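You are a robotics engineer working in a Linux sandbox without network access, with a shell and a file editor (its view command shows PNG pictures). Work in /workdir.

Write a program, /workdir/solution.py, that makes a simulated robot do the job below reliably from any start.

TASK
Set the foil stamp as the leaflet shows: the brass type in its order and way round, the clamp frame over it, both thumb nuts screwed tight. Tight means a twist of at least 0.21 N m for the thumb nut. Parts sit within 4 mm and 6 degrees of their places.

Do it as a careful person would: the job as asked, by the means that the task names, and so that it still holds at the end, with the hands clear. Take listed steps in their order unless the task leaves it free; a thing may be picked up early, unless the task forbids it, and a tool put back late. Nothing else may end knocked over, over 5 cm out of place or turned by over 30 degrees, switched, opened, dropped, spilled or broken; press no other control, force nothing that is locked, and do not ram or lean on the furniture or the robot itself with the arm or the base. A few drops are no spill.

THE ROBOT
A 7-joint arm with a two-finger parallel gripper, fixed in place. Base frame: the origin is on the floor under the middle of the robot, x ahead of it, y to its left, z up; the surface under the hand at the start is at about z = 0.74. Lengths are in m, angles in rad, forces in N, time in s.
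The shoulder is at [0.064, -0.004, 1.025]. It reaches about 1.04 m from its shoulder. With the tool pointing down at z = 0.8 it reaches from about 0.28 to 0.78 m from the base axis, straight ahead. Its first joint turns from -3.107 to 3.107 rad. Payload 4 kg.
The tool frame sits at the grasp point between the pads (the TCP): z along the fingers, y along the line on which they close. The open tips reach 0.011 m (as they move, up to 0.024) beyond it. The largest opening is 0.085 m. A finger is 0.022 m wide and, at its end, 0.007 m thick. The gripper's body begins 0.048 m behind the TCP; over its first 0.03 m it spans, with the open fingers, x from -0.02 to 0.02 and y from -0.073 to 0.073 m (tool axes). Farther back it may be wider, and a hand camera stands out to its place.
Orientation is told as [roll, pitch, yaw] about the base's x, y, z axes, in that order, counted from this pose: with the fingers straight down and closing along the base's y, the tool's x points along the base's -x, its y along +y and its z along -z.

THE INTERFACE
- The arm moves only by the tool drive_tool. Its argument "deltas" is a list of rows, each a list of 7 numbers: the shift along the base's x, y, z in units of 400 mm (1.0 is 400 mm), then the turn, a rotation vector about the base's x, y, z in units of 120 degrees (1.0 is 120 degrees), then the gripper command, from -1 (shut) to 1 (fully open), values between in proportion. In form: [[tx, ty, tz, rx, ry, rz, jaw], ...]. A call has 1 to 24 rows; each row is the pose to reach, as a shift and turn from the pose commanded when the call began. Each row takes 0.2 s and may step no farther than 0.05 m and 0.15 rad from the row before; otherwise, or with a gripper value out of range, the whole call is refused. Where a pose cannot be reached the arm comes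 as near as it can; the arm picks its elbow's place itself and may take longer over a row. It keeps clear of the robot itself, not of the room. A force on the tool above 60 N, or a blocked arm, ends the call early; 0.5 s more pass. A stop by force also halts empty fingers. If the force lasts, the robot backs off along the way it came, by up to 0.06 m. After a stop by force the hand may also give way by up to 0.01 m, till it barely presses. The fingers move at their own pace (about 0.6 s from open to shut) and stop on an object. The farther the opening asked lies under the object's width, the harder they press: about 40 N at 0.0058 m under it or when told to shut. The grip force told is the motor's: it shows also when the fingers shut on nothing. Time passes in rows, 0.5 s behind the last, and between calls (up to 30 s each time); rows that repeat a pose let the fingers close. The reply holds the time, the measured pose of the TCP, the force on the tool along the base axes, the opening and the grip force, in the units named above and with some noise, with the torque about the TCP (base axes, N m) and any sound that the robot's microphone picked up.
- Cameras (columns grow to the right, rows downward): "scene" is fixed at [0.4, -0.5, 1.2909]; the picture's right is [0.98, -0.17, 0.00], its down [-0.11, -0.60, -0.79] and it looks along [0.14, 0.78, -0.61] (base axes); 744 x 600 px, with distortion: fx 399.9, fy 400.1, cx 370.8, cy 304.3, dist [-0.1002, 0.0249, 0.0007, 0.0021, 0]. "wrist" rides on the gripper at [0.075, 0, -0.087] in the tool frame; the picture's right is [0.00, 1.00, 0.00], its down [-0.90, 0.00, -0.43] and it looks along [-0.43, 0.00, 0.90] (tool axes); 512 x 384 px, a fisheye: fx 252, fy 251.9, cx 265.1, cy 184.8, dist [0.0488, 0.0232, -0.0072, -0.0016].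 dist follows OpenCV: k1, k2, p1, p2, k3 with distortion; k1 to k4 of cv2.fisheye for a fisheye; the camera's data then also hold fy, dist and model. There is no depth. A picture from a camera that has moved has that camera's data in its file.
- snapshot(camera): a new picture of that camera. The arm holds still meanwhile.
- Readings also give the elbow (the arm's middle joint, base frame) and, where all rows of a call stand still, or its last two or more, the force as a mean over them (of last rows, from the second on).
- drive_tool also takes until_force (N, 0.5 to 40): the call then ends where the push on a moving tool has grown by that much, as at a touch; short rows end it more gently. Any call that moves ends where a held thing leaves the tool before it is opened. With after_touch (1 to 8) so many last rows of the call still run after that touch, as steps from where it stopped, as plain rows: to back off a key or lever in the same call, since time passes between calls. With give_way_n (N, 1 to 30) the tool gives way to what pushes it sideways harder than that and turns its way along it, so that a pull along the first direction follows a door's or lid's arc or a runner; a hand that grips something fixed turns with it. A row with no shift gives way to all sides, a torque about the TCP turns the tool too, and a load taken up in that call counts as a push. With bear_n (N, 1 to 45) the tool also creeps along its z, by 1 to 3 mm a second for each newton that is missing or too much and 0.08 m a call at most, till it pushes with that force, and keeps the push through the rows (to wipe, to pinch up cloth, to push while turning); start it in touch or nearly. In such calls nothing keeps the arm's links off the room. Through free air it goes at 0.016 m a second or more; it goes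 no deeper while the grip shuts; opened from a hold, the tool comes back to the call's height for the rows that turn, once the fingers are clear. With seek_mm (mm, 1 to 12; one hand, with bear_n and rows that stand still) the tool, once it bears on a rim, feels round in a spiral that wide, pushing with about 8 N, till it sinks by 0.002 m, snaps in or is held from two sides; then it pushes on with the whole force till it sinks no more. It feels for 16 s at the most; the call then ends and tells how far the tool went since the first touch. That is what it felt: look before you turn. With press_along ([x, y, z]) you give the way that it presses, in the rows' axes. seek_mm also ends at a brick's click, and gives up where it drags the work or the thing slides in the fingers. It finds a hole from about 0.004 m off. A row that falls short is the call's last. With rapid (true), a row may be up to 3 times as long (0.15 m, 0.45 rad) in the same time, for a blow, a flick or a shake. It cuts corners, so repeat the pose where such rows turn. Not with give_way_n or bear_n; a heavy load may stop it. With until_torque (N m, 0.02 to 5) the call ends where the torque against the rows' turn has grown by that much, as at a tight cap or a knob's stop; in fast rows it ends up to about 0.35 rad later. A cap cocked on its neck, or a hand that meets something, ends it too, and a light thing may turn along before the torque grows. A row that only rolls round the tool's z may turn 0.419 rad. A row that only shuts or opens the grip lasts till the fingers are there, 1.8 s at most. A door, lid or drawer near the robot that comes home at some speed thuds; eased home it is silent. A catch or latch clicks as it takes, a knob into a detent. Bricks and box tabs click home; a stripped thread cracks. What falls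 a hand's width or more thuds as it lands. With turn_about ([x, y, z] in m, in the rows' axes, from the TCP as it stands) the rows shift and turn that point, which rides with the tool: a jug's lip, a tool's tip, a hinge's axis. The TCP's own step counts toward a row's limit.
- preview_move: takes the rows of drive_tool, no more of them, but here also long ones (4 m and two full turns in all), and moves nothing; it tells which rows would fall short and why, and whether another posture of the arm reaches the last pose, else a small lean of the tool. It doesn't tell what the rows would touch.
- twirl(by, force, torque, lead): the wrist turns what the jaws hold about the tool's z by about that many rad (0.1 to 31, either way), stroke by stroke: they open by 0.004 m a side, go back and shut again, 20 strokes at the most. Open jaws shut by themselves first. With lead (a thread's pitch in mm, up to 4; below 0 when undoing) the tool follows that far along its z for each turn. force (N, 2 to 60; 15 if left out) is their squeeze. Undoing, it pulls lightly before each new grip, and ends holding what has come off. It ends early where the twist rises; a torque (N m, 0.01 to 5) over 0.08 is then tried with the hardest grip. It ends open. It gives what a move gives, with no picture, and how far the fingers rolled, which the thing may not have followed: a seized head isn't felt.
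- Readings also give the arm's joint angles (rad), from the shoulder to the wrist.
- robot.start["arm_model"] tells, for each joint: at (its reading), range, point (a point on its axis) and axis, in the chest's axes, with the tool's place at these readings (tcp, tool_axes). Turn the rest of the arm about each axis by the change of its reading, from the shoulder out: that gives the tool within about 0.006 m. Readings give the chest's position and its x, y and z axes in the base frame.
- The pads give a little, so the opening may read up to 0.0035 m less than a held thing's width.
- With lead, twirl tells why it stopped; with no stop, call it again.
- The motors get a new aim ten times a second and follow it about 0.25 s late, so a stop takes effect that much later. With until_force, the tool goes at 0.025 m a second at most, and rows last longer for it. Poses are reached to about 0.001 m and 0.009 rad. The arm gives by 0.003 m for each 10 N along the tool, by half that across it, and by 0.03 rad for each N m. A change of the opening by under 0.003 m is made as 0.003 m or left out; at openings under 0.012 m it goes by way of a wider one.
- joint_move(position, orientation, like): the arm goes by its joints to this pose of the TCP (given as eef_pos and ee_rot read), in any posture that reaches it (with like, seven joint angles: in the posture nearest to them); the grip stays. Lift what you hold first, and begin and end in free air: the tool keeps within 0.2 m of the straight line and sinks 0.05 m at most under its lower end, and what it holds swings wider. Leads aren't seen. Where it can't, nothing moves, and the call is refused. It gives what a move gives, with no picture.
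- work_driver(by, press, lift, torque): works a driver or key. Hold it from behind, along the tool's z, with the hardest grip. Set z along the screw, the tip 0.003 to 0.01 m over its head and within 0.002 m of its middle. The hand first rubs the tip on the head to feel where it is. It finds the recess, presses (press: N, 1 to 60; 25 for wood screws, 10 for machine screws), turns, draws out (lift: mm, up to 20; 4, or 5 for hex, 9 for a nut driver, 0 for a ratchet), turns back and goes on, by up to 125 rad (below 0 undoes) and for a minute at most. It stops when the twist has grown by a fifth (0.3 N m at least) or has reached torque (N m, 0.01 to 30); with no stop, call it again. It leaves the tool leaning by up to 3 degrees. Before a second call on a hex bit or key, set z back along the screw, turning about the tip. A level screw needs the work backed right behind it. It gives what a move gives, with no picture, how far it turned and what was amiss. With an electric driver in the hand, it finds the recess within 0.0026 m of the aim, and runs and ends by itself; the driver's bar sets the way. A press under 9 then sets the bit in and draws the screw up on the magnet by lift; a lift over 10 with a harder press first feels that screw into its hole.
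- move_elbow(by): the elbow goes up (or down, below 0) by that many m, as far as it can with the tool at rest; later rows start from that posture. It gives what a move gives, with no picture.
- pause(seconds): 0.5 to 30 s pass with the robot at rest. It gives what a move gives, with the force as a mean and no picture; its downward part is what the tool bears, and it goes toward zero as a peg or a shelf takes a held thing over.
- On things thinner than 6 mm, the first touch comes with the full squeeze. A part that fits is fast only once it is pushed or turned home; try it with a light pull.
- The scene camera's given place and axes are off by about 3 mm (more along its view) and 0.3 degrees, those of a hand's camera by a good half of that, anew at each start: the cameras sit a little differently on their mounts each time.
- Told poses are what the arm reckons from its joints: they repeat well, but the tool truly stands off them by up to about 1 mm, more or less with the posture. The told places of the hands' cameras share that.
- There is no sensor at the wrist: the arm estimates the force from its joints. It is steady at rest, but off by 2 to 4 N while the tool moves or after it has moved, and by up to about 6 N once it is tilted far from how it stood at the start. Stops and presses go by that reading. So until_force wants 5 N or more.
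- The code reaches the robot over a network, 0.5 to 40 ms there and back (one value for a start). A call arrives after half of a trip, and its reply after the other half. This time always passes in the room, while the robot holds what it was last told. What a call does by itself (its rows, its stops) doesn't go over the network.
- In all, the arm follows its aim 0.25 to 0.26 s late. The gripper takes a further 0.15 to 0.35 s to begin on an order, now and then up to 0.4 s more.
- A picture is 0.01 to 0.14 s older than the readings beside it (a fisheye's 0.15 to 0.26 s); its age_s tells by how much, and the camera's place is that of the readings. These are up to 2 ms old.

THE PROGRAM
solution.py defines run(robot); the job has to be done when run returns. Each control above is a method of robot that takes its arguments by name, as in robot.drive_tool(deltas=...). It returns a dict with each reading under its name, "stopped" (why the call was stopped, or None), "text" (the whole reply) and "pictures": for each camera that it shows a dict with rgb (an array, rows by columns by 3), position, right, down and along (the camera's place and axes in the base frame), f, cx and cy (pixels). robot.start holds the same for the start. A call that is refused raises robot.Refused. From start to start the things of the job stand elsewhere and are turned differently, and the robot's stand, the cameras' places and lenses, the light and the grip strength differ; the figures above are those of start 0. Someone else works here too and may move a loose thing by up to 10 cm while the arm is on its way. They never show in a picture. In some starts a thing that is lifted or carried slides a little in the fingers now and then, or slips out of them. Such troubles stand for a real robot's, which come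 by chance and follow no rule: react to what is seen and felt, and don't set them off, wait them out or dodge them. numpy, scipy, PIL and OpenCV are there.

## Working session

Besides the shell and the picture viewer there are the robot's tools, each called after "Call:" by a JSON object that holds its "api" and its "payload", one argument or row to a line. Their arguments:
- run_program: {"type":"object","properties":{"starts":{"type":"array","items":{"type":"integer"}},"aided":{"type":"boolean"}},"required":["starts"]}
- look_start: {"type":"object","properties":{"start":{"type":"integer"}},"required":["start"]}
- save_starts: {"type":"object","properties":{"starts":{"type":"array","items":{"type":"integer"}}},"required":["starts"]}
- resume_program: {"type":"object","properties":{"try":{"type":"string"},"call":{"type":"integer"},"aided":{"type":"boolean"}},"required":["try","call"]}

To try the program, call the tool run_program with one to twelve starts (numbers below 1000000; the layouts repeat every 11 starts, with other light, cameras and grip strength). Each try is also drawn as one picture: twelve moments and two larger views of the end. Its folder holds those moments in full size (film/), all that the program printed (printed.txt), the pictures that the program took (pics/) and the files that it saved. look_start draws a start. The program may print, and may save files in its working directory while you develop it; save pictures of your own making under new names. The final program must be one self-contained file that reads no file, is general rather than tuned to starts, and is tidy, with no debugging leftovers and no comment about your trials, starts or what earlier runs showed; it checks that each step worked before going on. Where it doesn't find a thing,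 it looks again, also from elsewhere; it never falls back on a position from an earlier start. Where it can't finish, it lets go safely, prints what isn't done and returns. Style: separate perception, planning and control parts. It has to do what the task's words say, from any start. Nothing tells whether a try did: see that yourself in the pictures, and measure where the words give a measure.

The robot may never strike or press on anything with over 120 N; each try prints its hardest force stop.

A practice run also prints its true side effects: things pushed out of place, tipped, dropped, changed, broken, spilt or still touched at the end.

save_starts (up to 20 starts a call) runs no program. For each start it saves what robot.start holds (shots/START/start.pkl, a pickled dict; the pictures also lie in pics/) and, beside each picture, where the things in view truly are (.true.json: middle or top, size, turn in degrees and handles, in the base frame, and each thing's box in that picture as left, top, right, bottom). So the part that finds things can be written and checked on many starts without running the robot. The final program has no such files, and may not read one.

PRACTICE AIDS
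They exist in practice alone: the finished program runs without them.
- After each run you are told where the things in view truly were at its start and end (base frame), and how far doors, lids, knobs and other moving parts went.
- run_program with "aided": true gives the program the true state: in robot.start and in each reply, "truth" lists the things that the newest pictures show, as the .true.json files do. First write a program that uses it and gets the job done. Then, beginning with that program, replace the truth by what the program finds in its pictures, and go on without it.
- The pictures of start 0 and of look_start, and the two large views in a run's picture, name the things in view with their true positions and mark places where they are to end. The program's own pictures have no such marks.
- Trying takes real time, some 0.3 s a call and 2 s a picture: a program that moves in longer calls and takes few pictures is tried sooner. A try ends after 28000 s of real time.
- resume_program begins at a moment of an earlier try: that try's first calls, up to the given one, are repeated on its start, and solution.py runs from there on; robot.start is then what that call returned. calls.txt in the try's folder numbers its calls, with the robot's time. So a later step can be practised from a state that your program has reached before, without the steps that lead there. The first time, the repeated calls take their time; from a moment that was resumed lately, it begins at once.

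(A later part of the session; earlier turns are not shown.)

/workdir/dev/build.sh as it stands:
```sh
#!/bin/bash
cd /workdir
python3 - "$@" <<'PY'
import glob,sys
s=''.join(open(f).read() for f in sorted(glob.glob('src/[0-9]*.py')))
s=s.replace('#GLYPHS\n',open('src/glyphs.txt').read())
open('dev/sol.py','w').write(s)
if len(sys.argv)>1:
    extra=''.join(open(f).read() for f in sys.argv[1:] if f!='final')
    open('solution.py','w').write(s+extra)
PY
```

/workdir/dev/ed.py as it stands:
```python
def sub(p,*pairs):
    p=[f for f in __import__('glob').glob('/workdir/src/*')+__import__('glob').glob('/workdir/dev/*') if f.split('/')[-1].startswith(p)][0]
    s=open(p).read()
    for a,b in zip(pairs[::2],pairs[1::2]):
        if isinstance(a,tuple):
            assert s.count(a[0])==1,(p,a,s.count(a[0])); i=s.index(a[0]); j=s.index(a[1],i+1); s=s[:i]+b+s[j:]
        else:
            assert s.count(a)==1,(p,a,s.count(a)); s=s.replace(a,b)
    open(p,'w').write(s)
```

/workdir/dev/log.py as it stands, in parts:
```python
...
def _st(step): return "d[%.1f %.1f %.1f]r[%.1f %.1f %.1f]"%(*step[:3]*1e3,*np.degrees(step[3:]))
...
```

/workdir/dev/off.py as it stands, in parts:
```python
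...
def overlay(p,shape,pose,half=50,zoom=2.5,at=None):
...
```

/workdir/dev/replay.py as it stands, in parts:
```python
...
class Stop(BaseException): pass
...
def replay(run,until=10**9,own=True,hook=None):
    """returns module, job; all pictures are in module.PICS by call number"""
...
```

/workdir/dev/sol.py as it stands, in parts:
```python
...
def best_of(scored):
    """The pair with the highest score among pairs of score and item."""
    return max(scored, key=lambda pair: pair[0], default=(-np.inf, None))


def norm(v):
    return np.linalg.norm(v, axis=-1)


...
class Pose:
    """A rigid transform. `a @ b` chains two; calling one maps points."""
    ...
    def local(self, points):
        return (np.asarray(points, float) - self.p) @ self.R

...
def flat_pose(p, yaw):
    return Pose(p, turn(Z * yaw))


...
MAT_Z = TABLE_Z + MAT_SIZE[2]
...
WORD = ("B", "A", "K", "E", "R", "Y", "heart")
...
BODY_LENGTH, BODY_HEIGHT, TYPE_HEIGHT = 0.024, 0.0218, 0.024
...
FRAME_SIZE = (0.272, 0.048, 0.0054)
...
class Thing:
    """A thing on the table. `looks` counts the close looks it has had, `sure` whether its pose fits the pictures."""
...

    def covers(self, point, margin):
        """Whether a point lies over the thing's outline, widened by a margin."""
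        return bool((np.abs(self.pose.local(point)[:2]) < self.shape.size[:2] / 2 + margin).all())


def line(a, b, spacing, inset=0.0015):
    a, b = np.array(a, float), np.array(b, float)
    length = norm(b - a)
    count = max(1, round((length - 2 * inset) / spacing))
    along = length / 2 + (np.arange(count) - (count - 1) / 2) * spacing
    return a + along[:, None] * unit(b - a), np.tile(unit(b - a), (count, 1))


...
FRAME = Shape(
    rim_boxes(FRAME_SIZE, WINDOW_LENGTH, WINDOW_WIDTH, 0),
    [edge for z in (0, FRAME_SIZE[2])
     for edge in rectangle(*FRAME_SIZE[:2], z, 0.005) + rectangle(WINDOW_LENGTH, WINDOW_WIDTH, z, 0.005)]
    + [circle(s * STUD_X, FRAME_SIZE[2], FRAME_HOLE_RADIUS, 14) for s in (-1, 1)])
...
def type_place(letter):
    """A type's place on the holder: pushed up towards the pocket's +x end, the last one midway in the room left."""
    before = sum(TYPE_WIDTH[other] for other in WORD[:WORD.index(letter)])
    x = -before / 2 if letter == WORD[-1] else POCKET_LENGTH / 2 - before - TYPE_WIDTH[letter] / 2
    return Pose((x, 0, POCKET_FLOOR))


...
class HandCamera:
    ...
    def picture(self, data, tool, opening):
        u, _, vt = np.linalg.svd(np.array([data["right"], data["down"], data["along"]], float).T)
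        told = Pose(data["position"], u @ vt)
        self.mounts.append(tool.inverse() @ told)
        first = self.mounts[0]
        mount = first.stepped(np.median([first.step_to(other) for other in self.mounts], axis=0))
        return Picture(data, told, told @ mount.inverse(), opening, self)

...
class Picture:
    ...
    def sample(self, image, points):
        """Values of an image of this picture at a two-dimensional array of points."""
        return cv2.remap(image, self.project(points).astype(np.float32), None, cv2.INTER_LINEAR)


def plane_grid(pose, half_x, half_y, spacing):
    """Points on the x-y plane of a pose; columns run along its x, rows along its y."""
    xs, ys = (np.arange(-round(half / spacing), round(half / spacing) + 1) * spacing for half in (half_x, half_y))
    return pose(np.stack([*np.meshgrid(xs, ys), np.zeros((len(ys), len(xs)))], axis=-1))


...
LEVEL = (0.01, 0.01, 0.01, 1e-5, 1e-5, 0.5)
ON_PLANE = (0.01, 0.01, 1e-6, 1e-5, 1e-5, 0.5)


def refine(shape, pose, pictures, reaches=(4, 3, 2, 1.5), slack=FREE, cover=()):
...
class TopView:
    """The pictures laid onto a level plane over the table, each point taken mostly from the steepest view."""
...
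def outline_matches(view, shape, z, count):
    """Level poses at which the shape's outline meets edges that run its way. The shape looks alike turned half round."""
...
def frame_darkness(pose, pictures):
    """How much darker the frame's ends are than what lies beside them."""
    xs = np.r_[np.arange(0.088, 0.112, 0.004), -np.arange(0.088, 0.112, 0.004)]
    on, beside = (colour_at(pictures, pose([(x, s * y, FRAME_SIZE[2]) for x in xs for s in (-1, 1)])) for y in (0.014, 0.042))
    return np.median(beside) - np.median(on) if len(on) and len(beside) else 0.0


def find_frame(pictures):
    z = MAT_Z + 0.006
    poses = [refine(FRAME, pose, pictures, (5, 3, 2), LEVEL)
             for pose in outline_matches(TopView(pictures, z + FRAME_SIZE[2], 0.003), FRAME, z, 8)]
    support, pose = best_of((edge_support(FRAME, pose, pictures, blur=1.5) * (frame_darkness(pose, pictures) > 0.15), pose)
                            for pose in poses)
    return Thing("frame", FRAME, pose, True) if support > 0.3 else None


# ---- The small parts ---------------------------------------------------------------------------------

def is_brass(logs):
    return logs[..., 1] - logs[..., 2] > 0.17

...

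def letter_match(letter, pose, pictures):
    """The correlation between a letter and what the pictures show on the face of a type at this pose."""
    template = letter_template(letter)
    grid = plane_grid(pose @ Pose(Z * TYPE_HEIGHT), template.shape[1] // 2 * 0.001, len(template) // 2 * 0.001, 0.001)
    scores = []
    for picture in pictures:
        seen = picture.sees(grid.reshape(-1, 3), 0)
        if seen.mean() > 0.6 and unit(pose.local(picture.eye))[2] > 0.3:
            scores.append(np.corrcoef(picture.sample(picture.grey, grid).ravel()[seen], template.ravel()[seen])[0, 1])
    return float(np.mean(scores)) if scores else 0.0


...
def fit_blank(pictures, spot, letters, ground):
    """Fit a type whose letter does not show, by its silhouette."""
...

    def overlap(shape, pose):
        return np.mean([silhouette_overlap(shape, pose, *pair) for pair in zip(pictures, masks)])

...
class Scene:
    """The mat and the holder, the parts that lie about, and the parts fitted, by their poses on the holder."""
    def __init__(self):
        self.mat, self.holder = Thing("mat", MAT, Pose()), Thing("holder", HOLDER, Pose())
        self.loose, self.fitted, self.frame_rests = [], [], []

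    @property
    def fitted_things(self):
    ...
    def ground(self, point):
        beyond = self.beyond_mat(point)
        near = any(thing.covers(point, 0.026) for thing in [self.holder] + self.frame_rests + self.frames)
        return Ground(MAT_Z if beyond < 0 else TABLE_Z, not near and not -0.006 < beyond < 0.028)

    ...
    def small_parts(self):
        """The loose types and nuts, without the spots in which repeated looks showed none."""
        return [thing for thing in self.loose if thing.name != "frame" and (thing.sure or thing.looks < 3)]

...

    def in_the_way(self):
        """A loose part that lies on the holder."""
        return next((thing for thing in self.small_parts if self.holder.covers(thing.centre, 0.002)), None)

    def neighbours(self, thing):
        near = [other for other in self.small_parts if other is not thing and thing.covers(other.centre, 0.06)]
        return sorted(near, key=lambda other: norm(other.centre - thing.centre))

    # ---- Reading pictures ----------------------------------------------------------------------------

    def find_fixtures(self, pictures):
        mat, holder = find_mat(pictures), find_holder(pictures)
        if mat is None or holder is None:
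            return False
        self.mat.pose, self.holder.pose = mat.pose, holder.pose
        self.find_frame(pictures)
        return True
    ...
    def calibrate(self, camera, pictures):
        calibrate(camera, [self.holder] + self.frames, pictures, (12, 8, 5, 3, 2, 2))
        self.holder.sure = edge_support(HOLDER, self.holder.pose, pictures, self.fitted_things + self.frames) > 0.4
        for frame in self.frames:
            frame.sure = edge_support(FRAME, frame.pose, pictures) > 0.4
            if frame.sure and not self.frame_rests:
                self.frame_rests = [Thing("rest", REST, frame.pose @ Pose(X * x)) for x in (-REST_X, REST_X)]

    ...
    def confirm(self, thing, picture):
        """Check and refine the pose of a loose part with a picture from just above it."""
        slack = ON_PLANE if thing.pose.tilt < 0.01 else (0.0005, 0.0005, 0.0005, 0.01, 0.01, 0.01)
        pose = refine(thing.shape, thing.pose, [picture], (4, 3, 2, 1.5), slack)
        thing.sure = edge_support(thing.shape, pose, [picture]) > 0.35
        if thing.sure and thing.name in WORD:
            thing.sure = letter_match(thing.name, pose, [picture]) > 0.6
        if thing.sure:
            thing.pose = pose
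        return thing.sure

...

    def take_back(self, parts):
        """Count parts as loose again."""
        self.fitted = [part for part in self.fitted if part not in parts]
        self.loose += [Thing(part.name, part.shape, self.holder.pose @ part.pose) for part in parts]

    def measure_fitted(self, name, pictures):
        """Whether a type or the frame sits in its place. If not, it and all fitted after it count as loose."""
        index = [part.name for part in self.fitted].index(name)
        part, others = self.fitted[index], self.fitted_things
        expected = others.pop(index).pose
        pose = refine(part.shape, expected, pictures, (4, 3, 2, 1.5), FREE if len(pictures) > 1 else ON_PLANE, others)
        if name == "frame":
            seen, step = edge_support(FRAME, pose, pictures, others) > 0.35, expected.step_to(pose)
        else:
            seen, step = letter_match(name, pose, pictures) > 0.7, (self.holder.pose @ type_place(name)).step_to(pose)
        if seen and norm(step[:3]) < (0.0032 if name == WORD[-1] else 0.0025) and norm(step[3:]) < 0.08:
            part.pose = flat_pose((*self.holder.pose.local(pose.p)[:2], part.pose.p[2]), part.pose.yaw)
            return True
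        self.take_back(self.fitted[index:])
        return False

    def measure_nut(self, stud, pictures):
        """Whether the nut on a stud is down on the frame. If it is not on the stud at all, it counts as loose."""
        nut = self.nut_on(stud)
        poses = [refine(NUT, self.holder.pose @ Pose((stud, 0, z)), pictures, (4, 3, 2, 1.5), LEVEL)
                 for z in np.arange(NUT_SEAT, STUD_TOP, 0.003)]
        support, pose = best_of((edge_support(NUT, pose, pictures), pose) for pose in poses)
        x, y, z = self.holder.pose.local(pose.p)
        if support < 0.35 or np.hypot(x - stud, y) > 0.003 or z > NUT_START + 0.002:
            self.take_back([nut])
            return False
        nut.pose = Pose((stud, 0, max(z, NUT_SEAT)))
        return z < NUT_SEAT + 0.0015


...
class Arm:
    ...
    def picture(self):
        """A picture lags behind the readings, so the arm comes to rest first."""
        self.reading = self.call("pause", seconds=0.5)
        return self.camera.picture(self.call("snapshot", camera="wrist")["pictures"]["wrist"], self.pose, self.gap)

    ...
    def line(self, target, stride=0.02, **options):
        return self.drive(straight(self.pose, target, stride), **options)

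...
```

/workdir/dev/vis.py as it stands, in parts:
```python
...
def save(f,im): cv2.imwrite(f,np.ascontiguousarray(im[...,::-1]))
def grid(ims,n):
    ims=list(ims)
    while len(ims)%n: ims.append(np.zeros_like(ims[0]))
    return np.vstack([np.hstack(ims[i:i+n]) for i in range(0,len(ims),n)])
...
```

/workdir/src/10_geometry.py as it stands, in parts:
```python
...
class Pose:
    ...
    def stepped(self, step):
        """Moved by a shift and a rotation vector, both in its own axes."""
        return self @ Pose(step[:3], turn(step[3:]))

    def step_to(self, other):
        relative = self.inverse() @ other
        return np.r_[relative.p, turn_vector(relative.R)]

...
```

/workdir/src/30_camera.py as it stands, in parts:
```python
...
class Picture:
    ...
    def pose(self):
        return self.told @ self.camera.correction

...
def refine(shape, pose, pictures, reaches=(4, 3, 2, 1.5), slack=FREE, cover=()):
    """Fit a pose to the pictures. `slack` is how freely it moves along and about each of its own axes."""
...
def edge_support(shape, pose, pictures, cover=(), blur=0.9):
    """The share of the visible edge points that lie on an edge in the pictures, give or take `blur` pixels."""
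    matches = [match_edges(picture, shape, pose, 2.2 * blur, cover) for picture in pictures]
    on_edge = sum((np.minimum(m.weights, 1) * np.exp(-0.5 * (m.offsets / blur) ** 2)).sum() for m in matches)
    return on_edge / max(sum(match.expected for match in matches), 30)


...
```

```bash
cd /workdir && cat runs/015_start3/trace.txt | cut -c1-230 | head -40; grep -n -E "MISHAP|put_down" runs/015_start4/trace.txt | cut -c1-200
```

```text
[2 t=6] joint_move  [0.553, 0.627, -0.037, 1.211, -0.155, 1.203, 1.042] None
[11 t=20] move_elbow  [0.695, 0.522, 0.52, 1.45, -0.059, 1.274, -1.777] None
[34 t=56] move_elbow  [0.606, 0.915, 0.311, 1.281, 0.037, 1.089, -1.983] None
[42 t=64] find_holder holder [641.06 101.04 748.  ] -90.02 True cam d[0.4 0.1 -0.2]r[-0.0 -0.1 0.2] frame(536,101) A?(748,-38) brass?(750,336) heart?(733,222) K?(672,-170) B?(629,432) E?(423,271) R?(675,-224) nut?(506,-76) nut?(46
[52 t=83] examine B?(629,432) -> B(628,431) err[-0.7  0.4  0.3] yaw-0.2 tilt0/0
[56 t=90] confirm B True d[-0.1 0.1 0.0]r[-0.0 -0.0 -0.0] sup 0.85 err[-0.6  0.3  0.3] yaw-0.2 tilt0/0
[61 t=94] look_in_hand B d[-0.1 -0.1 0.0]r[0.0 -0.0 -0.0] free d[0.0 -0.0 -0.0]r[0.0 -0.0 -0.0] bias d[0.1 0.0 0.0]r[0.0 -0.4 0.0] sup 0.88 err[-0.7 -0.   0.3] yaw-0.5 tilt0/0
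[62 t=96] pick B True lean 0 gap 0.0241 grip 38.6 q[0.628, 1.297, -0.098, 0.403, 0.093, 1.447, -0.658]
[66 t=101] look_in_hand B d[0.9 0.0 -1.3]r[0.0 0.1 0.0] free d[0.2 -0.0 -0.2]r[0.0 -0.0 0.0] bias d[0.1 0.0 0.0]r[0.0 -0.4 -0.0] sup 0.93 err[-1.1 -0.9 -1.2] yaw-0.2 tilt0/0
[66 t=101] track_holder True d[0.2 -0.2 0.0]r[0.0 -0.0 0.1] sup 0.88
[73 t=110] look_in_hand B d[-0.1 0.0 0.0]r[0.0 0.0 -0.0] free d[-0.3 0.0 0.1]r[0.0 0.4 0.0] bias d[0.2 -0.0 0.0]r[0.0 -0.4 0.0] sup 0.95 err[-0.2 -0.  -1.1] yaw0.3 tilt0/0
[73 t=110] track_holder True d[-0.2 0.2 0.0]r[0.0 -0.0 -0.0] sup 0.89
[78 t=118] lower -1.2 d[0.3 0.2 1.2]r[-0.0 -0.2 0.4] F[-0.1, 1.0, 3.1]
[84 t=123] track_holder True d[-0.3 -0.1 0.0]r[0.0 -0.0 0.0] sup 0.90
[84 t=123] measure_fitted B True [0.3  0.23]
[93 t=136] examine A?(748,-38) -> A(748,-38) err[-0.5  1.3  0.3] yaw-0.0 tilt0/0
[96 t=141] confirm A True d[-0.2 -0.1 0.0]r[-0.0 0.0 0.2] sup 0.86 err[-0.7  1.2  0.3] yaw0.2 tilt0/0
[101 t=146] look_in_hand A d[0.0 0.2 0.0]r[0.0 0.0 -0.0] free d[0.1 0.0 0.1]r[0.0 -0.0 -0.0] bias d[-0.1 -0.0 0.7]r[-0.0 1.4 0.0] sup 0.82 err[-0.4  0.5  0.4] yaw0.1 tilt0/0
[102 t=147] pick A True lean 0 gap 0.0241 grip 38.8 q[-0.101, 1.175, -0.159, 0.689, 0.154, 1.286, -0.229]
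[105 t=151] look_in_hand A d[-0.1 -0.0 -0.0]r[-0.0 0.0 -0.0] free d[-0.5 -0.0 -0.8]r[-0.0 -0.4 -0.0] bias d[0.1 -0.0 0.7]r[-0.0 1.4 0.0] sup 0.87 err[-0.9  0.6  0.9] yaw0.4 tilt0/0
[105 t=151] track_holder True d[0.3 0.1 0.0]r[0.0 -0.0 -0.0] sup 0.94
[112 t=160] look_in_hand A d[1.2 0.1 -1.9]r[-0.0 -0.9 0.2] free d[0.8 0.1 0.6]r[0.0 -0.9 0.0] bias d[-0.0 -0.1 0.7]r[-0.0 1.4 -0.2] sup 0.73 err[-0.1 -0.2  1.9] yaw0.6 tilt1/0
[112 t=160] track_holder True d[0.2 0.3 0.0]r[0.0 -0.0 -0.1] sup 0.95
[117 t=168] lower 1.3 d[0.3 -0.5 -1.3]r[-0.0 0.0 0.0] F[0.8, 0.9, -0.2]
[123 t=174] track_holder True d[-0.2 -0.6 0.0]r[0.0 -0.0 0.2] sup 0.93
[123 t=174] measure_fitted A True [-1.3   0.69]
[132 t=186] examine K?(672,-170) -> K(675,-170) err[-0.4  1.2  0.3] yaw-0.2 tilt0/0
[135 t=192] confirm K True d[-0.4 -0.1 0.0]r[0.0 0.0 0.4] sup 0.89 err[-0.7  1.   0.3] yaw0.3 tilt0/0
[140 t=197] look_in_hand K d[-0.2 0.2 0.0]r[-0.0 0.0 -0.1] free d[0.0 0.0 0.1]r[-0.0 0.1 -0.0] bias d[0.1 -0.0 0.8]r[-0.1 1.0 0.1] sup 0.79 err[-0.6  1.2  0.2] yaw0.3 tilt0/0
[141 t=198] pick K True lean 0 gap 0.0241 grip 38.2 q[-0.407, 1.047, -0.328, 1.023, 0.319, 1.119, 0.522]
[145 t=204] look_in_hand K d[-0.1 0.0 -0.0]r[0.0 0.0 -0.0] free d[-0.5 0.0 -1.0]r[-0.0 -0.6 -0.0] bias d[0.1 -0.0 0.8]r[-0.1 1.0 0.1] sup 0.91 err[-0.   0.8  0.2] yaw0.1 tilt0/0
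[145 t=204] track_holder True d[0.4 0.4 0.0]r[0.0 -0.0 -0.1] sup 0.90
[152 t=213] look_in_hand K d[-0.0 0.0 -0.0]r[0.0 -0.0 0.0] free d[0.0 0.0 -0.6]r[0.0 -1.2 -0.0] bias d[0.2 -0.1 0.8]r[-0.1 1.0 0.1] sup 0.79 err[-1.1  1.1  0.6] yaw0.0 tilt1/1
[152 t=213] track_holder True d[0.0 0.2 0.0]r[0.0 -0.0 -0.1] sup 0.89
[157 t=221] lower -0.1 d[-0.7 -0.4 0.1]r[-0.0 0.2 0.0] F[-1.4, 0.6, 0.9]
[163 t=227] track_holder True d[-0.4 -0.6 0.0]r[0.0 -0.0 0.2] sup 0.92
[163 t=227] measure_fitted K True [-0.06  0.66]
[173 t=243] move_elbow  [0.579, 0.668, -0.056, 1.812, 0.059, 0.667, 1.543] None
[175 t=244] examine E?(423,271) -> E(423,271) err[-0.4 -0.1  0.3] yaw0.3 tilt0/0
[178 t=248] confirm E True d[0.2 -0.2 -0.0]r[-0.0 -0.0 0.1] sup 0.87 err[-0.7 -0.3  0.3] yaw0.4 tilt0/0
11:[68 t=113] put_down at [541.73 272.11 748.  ] tilt 0
52:[228 t=328] put_down at [521.63 312.06 748.  ] tilt 0
73:[291 t=412] MISHAP set_type the type has slid too far in the fingers
76:[300 t=426] put_down at [541.77 252.11 748.  ] tilt 0
126:[447 t=633] MISHAP verify the part 'frame' does not sit in its place
136:[464 t=660] MISHAP restage there is no safe way to grip a part
155:[502 t=728] MISHAP sink the part 'frame' does not go into its place
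158:[510 t=736] put_down at [641.4   -3.   759.87] tilt 1
166:[517 t=746] MISHAP verify the part 'Y' does not sit in its place
```

```bash
cd /workdir && dev/build.sh && cat > dev/r1.py <<'EOF'
from replay import *
import vis,off
np.set_printoptions(suppress=True,precision=2,linewidth=200)
ims=[]
for run in ['015_start8','015_start4','015_start9','015_start0','014_start2','014_start7']:
    def hook(m):
        f=m.Scene.measure_fitted
        def g(s,name,pictures):
            if name=='frame':
                part,others=s.fitted[-1],s.fitted_things; exp=others.pop().pose
                for nm,sl in (('FREE',m.FREE),('PLANE',m.ON_PLANE),('SOFT',(0.01,0.01,0.003,0.002,0.05,0.5))):
                    p=m.refine(part.shape,exp,pictures,(4,3,2,1.5),sl,others)
                    print(run,nm,m._st(exp.step_to(p)),'%.2f'%m.edge_support(m.FRAME,p,pictures,others))
                for st in ([0,0,.003,0,0,0],[0,0,.005,0,0,0],[0,0,.008,0,.06,0],[0,0,.017,0,0,0]):
                    p=m.refine(part.shape,exp.stepped(np.array(st)),pictures,(4,3,2,1.5),m.ON_PLANE,others)
                    print('     alt',st,'%.2f'%m.edge_support(m.FRAME,p,pictures,others))
                p=m.refine(part.shape,exp,pictures,(4,3,2,1.5),m.FREE,others)
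                if run[-1] in '84':
                    for pic in pictures: ims.append(off.overlay(pic,m.FRAME,p,half=190,zoom=1.6))
                raise Stop('x')
            return f(s,name,pictures)
        m.Scene.measure_fitted=g
    m,j=replay('runs/'+run,hook=hook)
vis.save('/tmp/a.png',vis.grid(ims,2))
EOF
time ./py dev/r1.py
```

```text
015_start8 FREE d[-0.1 -1.2 1.6]r[-7.9 -0.1 0.0] 0.91
015_start8 PLANE d[0.1 -0.9 0.0]r[-0.0 0.0 0.0] 0.89
015_start8 SOFT d[0.1 -0.9 0.1]r[-0.0 -0.0 0.0] 0.89
     alt [0, 0, 0.003, 0, 0, 0] 0.72
     alt [0, 0, 0.005, 0, 0, 0] 0.55
     alt [0, 0, 0.008, 0, 0.06, 0] 0.53
     alt [0, 0, 0.017, 0, 0, 0] 0.52
Trouble: the type has slid too far in the fingers.
015_start4 FREE d[-0.0 0.2 -0.6]r[-7.0 -0.3 -0.0] 0.90
015_start4 PLANE d[1.1 0.4 -0.0]r[-0.0 -0.0 0.0] 0.87
015_start4 SOFT d[-0.1 0.4 -0.9]r[-0.0 -0.3 0.0] 0.90
     alt [0, 0, 0.003, 0, 0, 0] 0.63
     alt [0, 0, 0.005, 0, 0, 0] 0.47
     alt [0, 0, 0.008, 0, 0.06, 0] 0.49
     alt [0, 0, 0.017, 0, 0, 0] 0.41
015_start9 FREE d[-0.2 -0.7 -0.3]r[-0.1 0.1 -0.2] 0.91
015_start9 PLANE d[-0.2 -0.7 -0.0]r[0.0 0.0 -0.2] 0.90
015_start9 SOFT d[-0.2 -0.7 -0.3]r[-0.0 0.1 -0.2] 0.91
     alt [0, 0, 0.003, 0, 0, 0] 0.64
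     alt [0, 0, 0.005, 0, 0, 0] 0.54
     alt [0, 0, 0.008, 0, 0.06, 0] 0.52
     alt [0, 0, 0.017, 0, 0, 0] 0.31
Trouble: the part 'B' does not go into its place.
Trouble: the part 'B' does not go into its place.
015_start0 FREE d[0.4 -0.3 -0.6]r[-0.0 0.0 -0.1] 0.91
015_start0 PLANE d[0.4 -0.3 -0.0]r[-0.0 -0.0 -0.1] 0.90
015_start0 SOFT d[0.4 -0.3 -0.6]r[-0.0 0.0 -0.1] 0.91
     alt [0, 0, 0.003, 0, 0, 0] 0.52
     alt [0, 0, 0.005, 0, 0, 0] 0.49
     alt [0, 0, 0.008, 0, 0.06, 0] 0.55
     alt [0, 0, 0.017, 0, 0, 0] 0.32
Trouble: the type has slid too far in the fingers.
014_start2 FREE d[-0.6 -0.7 -0.5]r[0.4 -0.2 -0.1] 0.91
014_start2 PLANE d[0.1 -0.7 -0.0]r[0.0 -0.0 -0.1] 0.90
014_start2 SOFT d[-0.6 -0.7 -0.5]r[0.0 -0.2 -0.1] 0.91
     alt [0, 0, 0.003, 0, 0, 0] 0.66
     alt [0, 0, 0.005, 0, 0, 0] 0.56
     alt [0, 0, 0.008, 0, 0.06, 0] 0.50
     alt [0, 0, 0.017, 0, 0, 0] 0.38
014_start7 FREE d[0.3 -1.2 -0.0]r[-4.3 -0.1 0.0] 0.88
014_start7 PLANE d[0.5 -1.1 -0.0]r[0.0 -0.0 0.0] 0.87
014_start7 SOFT d[0.3 -1.1 -0.5]r[0.0 -0.1 0.0] 0.89
     alt [0, 0, 0.003, 0, 0, 0] 0.67
     alt [0, 0, 0.005, 0, 0, 0] 0.54
     alt [0, 0, 0.008, 0, 0.06, 0] 0.51
     alt [0, 0, 0.017, 0, 0, 0] 0.53
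real	1m52.939s
user	1m57.419s
sys	0m2.993s
```

```bash
cd /workdir && sed -n 30,60p runs/015_start5/trace.txt | cut -c1-200; sed -n 40,200p runs/015_start3/trace.txt | grep -E "heart|brass|MISHAP" | cut -c1-200 | head -20
```

```text
[169 t=262] examine E?(547,282) -> E(550,283) err[-0.3 -0.5  0.2] yaw0.1 tilt0/0
[178 t=276] examine A?(522,122) -> A(522,122) err[0.3 0.2 0.3] yaw-0.0 tilt0/0
[180 t=282] move_elbow  [-0.361, 0.829, 0.346, 1.447, -0.321, 0.92, -1.335] None
[188 t=293] examine R?(524,-297) -> R(523,-297) err[ 0.1 -0.7  0.2] yaw0.2 tilt0/0
[190 t=302] joint_move  [0.52, 0.759, -0.003, 0.941, 0.003, 1.445, -0.522] None
[202 t=314] search frame(537,-99) K?(737,-367) R?(526,-296) heart?(597,89) brass?(718,278) A?(527,123) E?(552,283) Y?(625,232) nut?(506,-442) nut?(544,-488) nut?(564,-189)
[214 t=336] examine brass?(718,278) -> brass(718,276,t89) err[-0.4  0.4 -0.1] yaw-2.6 tilt90/90
[214 t=336] MISHAP restage there is no safe way to grip a part
[225 t=353] examine brass?(718,276,t89) -> brass(718,276,t89) err[-0.4  0.4  0. ] yaw-3.6 tilt90/90
[225 t=353] MISHAP restage there is no safe way to grip a part
[236 t=370] examine brass?(718,276,t89) -> brass?(718,276,t89) err[-0.4  0.4  0. ] yaw-3.6 tilt90/90 | frame(537,-99) K?(737,-367) R?(526,-296) heart?(597,89) brass?(718,276,t89) A?(527,123) E?(552,28
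[246 t=386] examine K?(737,-367) -> K(736,-367) err[0.  0.1 0.3] yaw-0.3 tilt0/0
[255 t=399] examine R?(526,-296) -> R(523,-297) err[ 0.3 -0.6  0.3] yaw0.0 tilt0/0
[264 t=413] examine heart?(597,89) -> heart(597,89) err[-0.   0.   0.3] yaw0.3 tilt0/0
[273 t=426] examine A?(527,123) -> A(522,122) err[0.3 0.1 0.3] yaw-0.1 tilt0/0
[284 t=441] examine E?(552,283) -> E(550,283) err[-0.3 -0.4  0.2] yaw-0.1 tilt0/0
[293 t=454] examine Y?(625,232) -> Y(626,228) err[-0.1  0.1  0.3] yaw0.1 tilt0/0
[295 t=460] joint_move  [0.838, 0.616, 0.021, 1.356, 0.194, 1.398, -2.443] None
[308 t=478] search frame(536,-99) heart?(597,90) Y?(627,229) brass?(712,276) A?(521,124) R?(523,-296) E?(547,282) brass?(736,-360)
[312 t=493] joint_move  [0.389, 0.585, 0.003, 1.543, 0.002, 1.011, 0.003] None
[324 t=510] examine brass?(712,276) -> brass?(712,276) err[-6.6 -1.   2.2] yaw-86.0 tilt0/90 | frame(536,-99) heart?(597,90) Y?(627,229) brass?(712,276) A?(521,124) R?(523,-296) E?(547,282) brass?(736
[334 t=528] examine brass?(736,-360) -> K(736,-367) err[-0.1  0.1  0.3] yaw-0.4 tilt0/0
[346 t=546] examine brass?(712,276) -> brass(714,276,t89) err[-4.8 -2.1  0.9] yaw-0.7 tilt90/90
[349 t=558] move_elbow  [-0.072, 1.103, -0.19, 1.194, -0.819, 0.888, 2.007] None
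[351 t=559] confirm brass True d[-0.1 -0.2 -0.2]r[-0.0 -0.2 -0.0] sup 0.58 err[-4.9 -1.8  1.1] yaw-0.7 tilt90/90
[354 t=562] MISHAP pick the fingers touched something on their way to a part
[355 t=565] cpu 43
[245 t=335] examine brass?(750,336) -> Y(754,336) err[-0.7  0.8  0.3] yaw-0.3 tilt0/0
[273 t=381] examine Y?(754,336) -> Y?(754,336) err[-0.7  0.7  0.3] yaw-0.4 tilt0/0 | frame(536,101) Y?(754,336) heart?(733,222) nut?(506,-76) nut?(462,-199)
[282 t=394] examine heart?(733,222) -> heart(733,223) err[-0.6  0.7  0.3] yaw0.3 tilt0/0
[296 t=415] search frame(536,101) heart?(734,224) Y?(754,335) nut?(508,-74)
[334 t=483] examine Y?(754,336) -> Y?(754,336) err[-0.8  0.7  0.3] yaw-0.6 tilt0/0 | frame(536,101) heart?(734,224) Y?(754,336) nut?(508,-74)
[343 t=496] examine heart?(734,224) -> heart(733,223) err[-0.7  0.6  0.3] yaw0.2 tilt0/0
[358 t=528] search frame(535,101) heart?(737,222) brass?(752,334) nut?(511,-75) nut?(462,-197)
[368 t=549] examine brass?(752,334) -> Y(754,336) err[-0.6  0.9  0.3] yaw-0.4 tilt0/0
[373 t=560] MISHAP fetch the part 'Y' was not found or not taken up
[396 t=596] examine Y?(754,336) -> Y?(754,336) err[-0.8  0.6  0.3] yaw-0.5 tilt0/0 | frame(535,101) heart?(737,222) Y?(754,336) nut?(511,-75) nut?(462,-197)
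[405 t=610] examine heart?(737,222) -> heart(733,223) err[-0.7  0.7  0.3] yaw-0.0 tilt0/0
[424 t=636] search frame(536,101) brass?(750,336) heart?(731,222) nut?(510,-73) nut?(462,-199)
[434 t=658] examine brass?(750,336) -> Y(754,336) err[-0.7  0.7  0.3] yaw-0.4 tilt0/0
[460 t=698] examine Y?(754,336) -> Y?(754,336) err[-0.8  0.7  0.3] yaw-0.5 tilt0/0 | frame(536,101) Y?(754,336) heart?(731,222) nut?(510,-73) nut?(462,-199)
[469 t=711] examine heart?(731,222) -> heart(733,223) err[-0.6  0.6  0.3] yaw0.2 tilt0/0
[483 t=732] search frame(536,102) heart?(734,224) Y?(754,335) nut?(508,-75)
[512 t=786] MISHAP fetch the part 'Y' was not found or not taken up
[521 t=799] examine Y?(754,336) -> Y?(754,336) err[-0.6  0.8  0.3] yaw-0.5 tilt0/0 | frame(536,102) heart?(734,224) Y?(754,336) nut?(508,-75)
[530 t=812] examine heart?(734,224) -> heart(733,223) err[-0.6  0.6  0.3] yaw0.3 tilt0/0
[546 t=846] search frame(535,101) heart?(735,222) brass?(752,334) nut?(512,-75) nut?(462,-197)
```

```bash
cd /workdir && cat > dev/r2.py <<'EOF'
from replay import *
import vis,off,pickle,copy
np.set_printoptions(suppress=True,precision=2,linewidth=200)
ims=[];cases=[]
def hook(m):
    f=m.fit_blank
    def g(pictures,spot,letters,ground):
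        r=f(pictures,spot,letters,ground)
        print(m.STATE['rec'].n,len(pictures),ground,r.sure,r.pose(r.shape.centre)*1e3,r.pose.R[:,2],r.shape.size[0],[(p.eye-spot)*1e3 for p in pictures])
        cases.append((m.STATE['rec'].n,pictures,r))
        return r
    m.fit_blank=g
m,j=replay('runs/015_start5',hook=hook)
for n,ps,r in cases:
    if n in(54,324,346):
        row=[off.overlay(p,r.shape,r.pose,half=50,zoom=3) for p in ps]
        ims+=row+[np.zeros_like(row[0])]*(3-len(row))
vis.save('/tmp/a.png',vis.grid(ims,3))
EOF
time ./py dev/r2.py
```

```text
54 3 Ground(z=0.74, even=False) True [718.55 275.99 750.26] [ 0.11  0.99 -0.01] 0.0192 [array([-25.53,  59.32, 134.92]), array([ 24.83, -59.94, 135.34]), array([ 59.33,  25.92, 135.73])]
Trouble: there is no safe way to grip a part.
116 3 Ground(z=0.74, even=False) True [718.49 276.03 749.97] [0.11 0.99 0.01] 0.0192 [array([ 41.98, -49.2 , 134.97]), array([ 48.87,  41.63, 135.66]), array([-56.73,  42.62, 132.65])]
Trouble: there is no safe way to grip a part.
214 3 Ground(z=0.74, even=False) True [718.49 276.05 749.91] [0.11 0.99 0.01] 0.0192 [array([ 58.54,  25.4 , 135.33]), array([-39.56,  53.52, 134.71]), array([ 10.91, -65.93, 135.02])]
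Trouble: there is no safe way to grip a part.
225 3 Ground(z=0.74, even=False) True [718.42 276.05 750.  ] [0.12 0.99 0.01] 0.0192 [array([ 41.43, -49.66, 135.11]), array([ 49.74,  41.58, 135.42]), array([-56.97,  42.85, 132.28])]
Trouble: there is no safe way to grip a part.
324 3 Ground(z=0.74, even=False) False [714.22 276.55 750.62] [-0.09 -1.    0.02] 0.017699999999999997 [array([-25.41,  58.73, 135.52]), array([ 59.54,  26.12, 135.64]), array([ 25.42, -60.04, 135.53])]
346 3 Ground(z=0.74, even=False) True [714.38 276.28 750.91] [-0.12 -0.99  0.  ] 0.0192 [array([ 48.33,  42.42, 135.13]), array([-41.72,  48.7 , 136.11]), array([ 42.32, -49.93, 135.63])]
Trouble: the fingers touched something on their way to a part.
Not done: type B is not set.
Not done: type A is not set.
Not done: type K is not set.
Not done: type E is not set.
Not done: type R is not set.
Not done: type Y is not set.
Not done: type heart is not set.
Not done: the clamp frame is not on.
Not done: a thumb nut is not tight.
Not done: a thumb nut is not tight.
real	0m38.774s
user	0m40.949s
sys	0m0.665s
```

View /tmp/a.png

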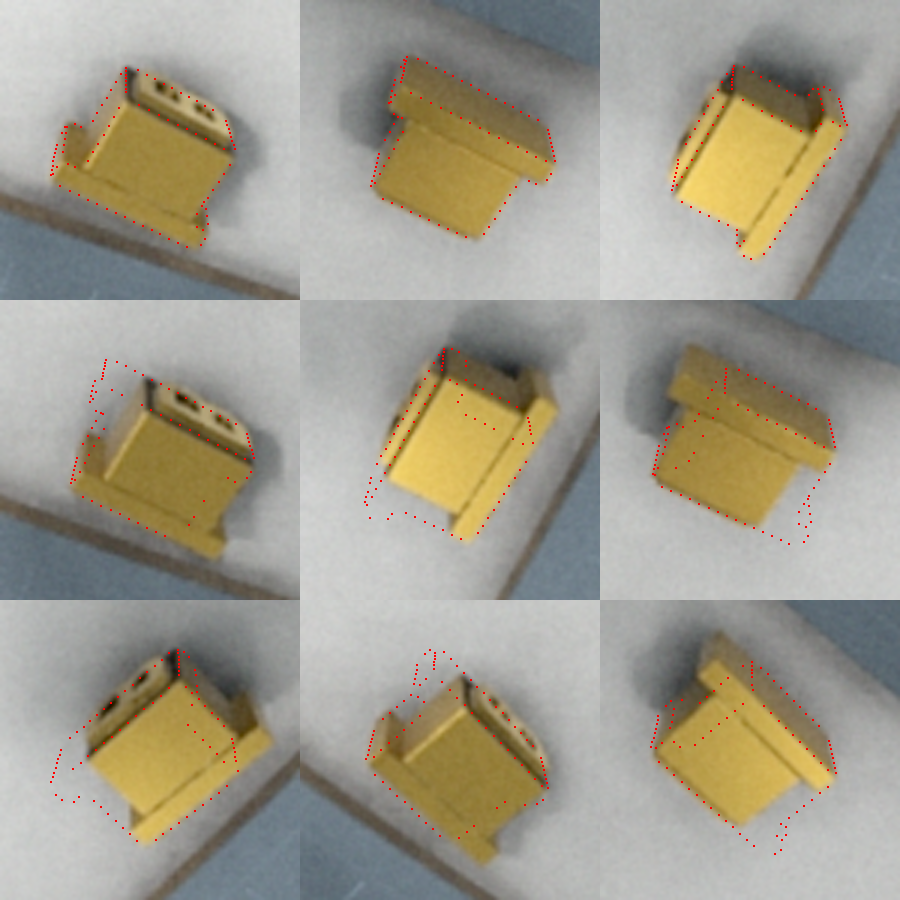

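```bash
cd /workdir && cat > dev/e1.py <<'EOF'
from ed import sub
sub('40_',
'''def letter_match(letter, pose, pictures):
''','''def letter_match(letter, pose, pictures, if_hidden=0.0):
''',
"    return float(np.mean(scores)) if scores else 0.0","    return float(np.mean(scores)) if scores else if_hidden",
"thing.sure = letter_match(thing.name, pose, [picture]) > 0.6","thing.sure = letter_match(thing.name, pose, [picture], if_hidden=1.0) > 0.6",
'''    def overlap(shape, pose):
''','''    around = plane_grid(Pose((*spot[:2], ground.z + BODY_HEIGHT / 2)), 0.03, 0.03, 0.001)
    spot = np.average(around, (0, 1), sum(picture.sample(mask, around) for picture, mask in zip(pictures, masks)) + 1e-9)

    def overlap(shape, pose):
''',
('def find_frame(pictures):','# ---- The small parts'),
'''def find_frame(pictures):
    """The frame on its rests or the mat, else on the holder or on top of the types."""
    for z in MAT_Z + np.array([0.006, 0.018, 0.032]):
        poses = [refine(FRAME, pose, pictures, (5, 3, 2), LEVEL)
                 for pose in outline_matches(TopView(pictures, z + FRAME_SIZE[2], 0.003), FRAME, z, 8)]
        support, pose = best_of((edge_support(FRAME, pose, pictures, blur=1.5), pose) for pose in poses
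                                if frame_darkness(pose, pictures) > 0.15)
        if support > 0.3:
            return Thing("frame", FRAME, pose, True)
    return None


''',
'''self.loose, self.fitted, self.frame_rests = [], [], []
''','''self.loose, self.fitted, self.frame_rests = [], [], []
        self.frame_home = None
''',
'''            if frame.sure and not self.frame_rests:
''','''            if frame.sure and self.frame_home is None:
                self.frame_home = frame.pose
''',
('    def in_the_way(self):','    # ---- Reading pictures'),
'''    def in_the_way(self):
        """A loose part that lies on the holder."""
        lying = [thing for thing in self.frames if self.holder.covers(thing.pose(FRAME.hull), 0).any()]
        lying += [thing for thing in self.small_parts[::-1] if self.holder.covers(thing.centre, 0.002)]
        return next(iter(lying), None)

    def neighbours(self, thing):
        """The other small parts that the hand might meet at a thing, the nearest first."""
        def distance(other):
            return norm((thing.pose(thing.shape.hull) - other.centre)[:, :2]).min()

        return sorted((other for other in self.small_parts if other is not thing and distance(other) < 0.06), key=distance)

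''',
('    def take_back(self, parts):','    def measure_nut'),
'''    def take_back(self, parts):
        """Count parts as loose again."""
        self.fitted = [part for part in self.fitted if part not in parts]
        self.loose += [Thing(part.name, part.shape, self.holder.pose @ part.pose) for part in parts]

    def measure_fitted(self, part, pictures):
        """Whether a type or the frame sits in its place."""
        others = self.fitted_things
        expected = others.pop(self.fitted.index(part)).pose
        pose = refine(part.shape, expected, pictures, (4, 3, 2, 1.5), ALONG_ROW if len(pictures) > 1 else ON_PLANE, others)
        if part.name == "frame":
            seen = edge_support(FRAME, pose, pictures, others) > 0.6
        else:
            seen, expected = letter_match(part.name, pose, pictures) > 0.7, self.holder.pose @ type_place(part.name)
        step = expected.step_to(pose)
        if not seen or norm(step[:3]) > (0.0032 if part.name == WORD[-1] else 0.0025) or norm(step[3:]) > 0.08:
            return False
        part.pose = flat_pose((*self.holder.pose.local(pose.p)[:2], part.pose.p[2]), part.pose.yaw)
        return True

''')
sub('30_','''ON_PLANE = (0.01, 0.01, 1e-6, 1e-5, 1e-5, 0.5)
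''','''ON_PLANE = (0.01, 0.01, 1e-6, 1e-5, 1e-5, 0.5)
ALONG_ROW = (0.01, 0.01, 0.003, 0.002, 0.05, 0.5)
''')
sub('20_',('    def covers(self, point, margin):','\n\ndef line('),
'''    def covers(self, points, margin):
        """Whether each point lies over the outline of this level thing, widened by a margin."""
        return (np.abs(self.pose.local(points)[..., :2]) < self.shape.size[:2] / 2 + margin).all(axis=-1)
''')
EOF
./py dev/e1.py && dev/build.sh && cat > dev/r2.py <<'EOF'
from replay import *
import vis,off,pickle,copy,time
import sol
np.set_printoptions(suppress=True,precision=2,linewidth=200)
ims=[];cases=[]
def hook(m):
    f=m.fit_blank
    def g(pictures,spot,letters,ground):
        r0=f(pictures,spot,letters,ground)
        for d in ([0,0,0],[.006,.004,0],[-.003,-.008,0]):
            t=time.time()
            r=sol.fit_blank(pictures,spot+d,letters,ground)
            print(m.STATE['rec'].n,len(pictures),r.sure,r.pose(r.shape.centre)*1e3,r.pose.R[:,2],r.shape.size[0],'%.2f'%sol.edge_support(r.shape,r.pose,pictures),round(time.time()-t,1))
        return r0
    m.fit_blank=g
for run in ['015_start5','015_start9']:
    m,j=replay('runs/'+run,hook=hook,until=350)
EOF
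time ./py dev/r2.py
```

```text
54 3 True [718.55 275.98 750.26] [ 0.11  0.99 -0.01] 0.0192 0.85 0.6
54 3 True [718.55 275.98 750.26] [ 0.11  0.99 -0.01] 0.0192 0.85 0.7
54 3 True [718.55 275.98 750.26] [ 0.11  0.99 -0.01] 0.0192 0.85 0.7
Trouble: there is no safe way to grip a part.
116 3 True [718.49 276.03 749.97] [0.11 0.99 0.01] 0.0192 0.85 0.6
116 3 True [718.49 276.03 749.97] [0.11 0.99 0.01] 0.0192 0.85 0.6
116 3 True [718.49 276.03 749.97] [0.11 0.99 0.01] 0.0192 0.85 0.6
Trouble: there is no safe way to grip a part.
214 3 True [718.49 276.05 749.91] [0.11 0.99 0.01] 0.0192 0.84 0.6
214 3 True [718.49 276.05 749.91] [0.11 0.99 0.01] 0.0192 0.84 0.6
214 3 True [718.49 276.05 749.91] [0.11 0.99 0.01] 0.0192 0.84 0.6
Trouble: there is no safe way to grip a part.
225 3 True [718.42 276.05 750.  ] [0.12 0.99 0.01] 0.0192 0.82 0.6
225 3 True [718.42 276.05 750.  ] [0.12 0.99 0.01] 0.0192 0.82 0.6
225 3 True [718.42 276.05 750.  ] [0.12 0.99 0.01] 0.0192 0.82 0.6
Trouble: there is no safe way to grip a part.
324 3 True [718.67 276.08 750.03] [ 0.1   0.99 -0.  ] 0.0192 0.85 0.7
324 3 True [718.67 276.08 750.03] [ 0.1   0.99 -0.  ] 0.0192 0.85 0.7
324 3 True [718.67 276.08 750.03] [ 0.1   0.99 -0.  ] 0.0192 0.85 0.7
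346 3 True [718.56 275.88 750.31] [0.11 0.99 0.  ] 0.0192 0.80 0.6
346 3 True [718.56 275.88 750.31] [0.11 0.99 0.  ] 0.0192 0.80 0.7
346 3 True [718.56 275.88 750.31] [0.11 0.99 0.  ] 0.0192 0.80 0.7
196 3 True [494.95 269.31 749.64] [-0.97  0.24 -0.01] 0.017699999999999997 0.85 0.5
196 3 True [494.95 269.31 749.64] [-0.97  0.24 -0.01] 0.017699999999999997 0.85 0.5
196 3 True [494.95 269.31 749.64] [-0.97  0.24 -0.01] 0.017699999999999997 0.85 0.6
real	1m9.534s
user	1m12.613s
sys	0m0.711s
```

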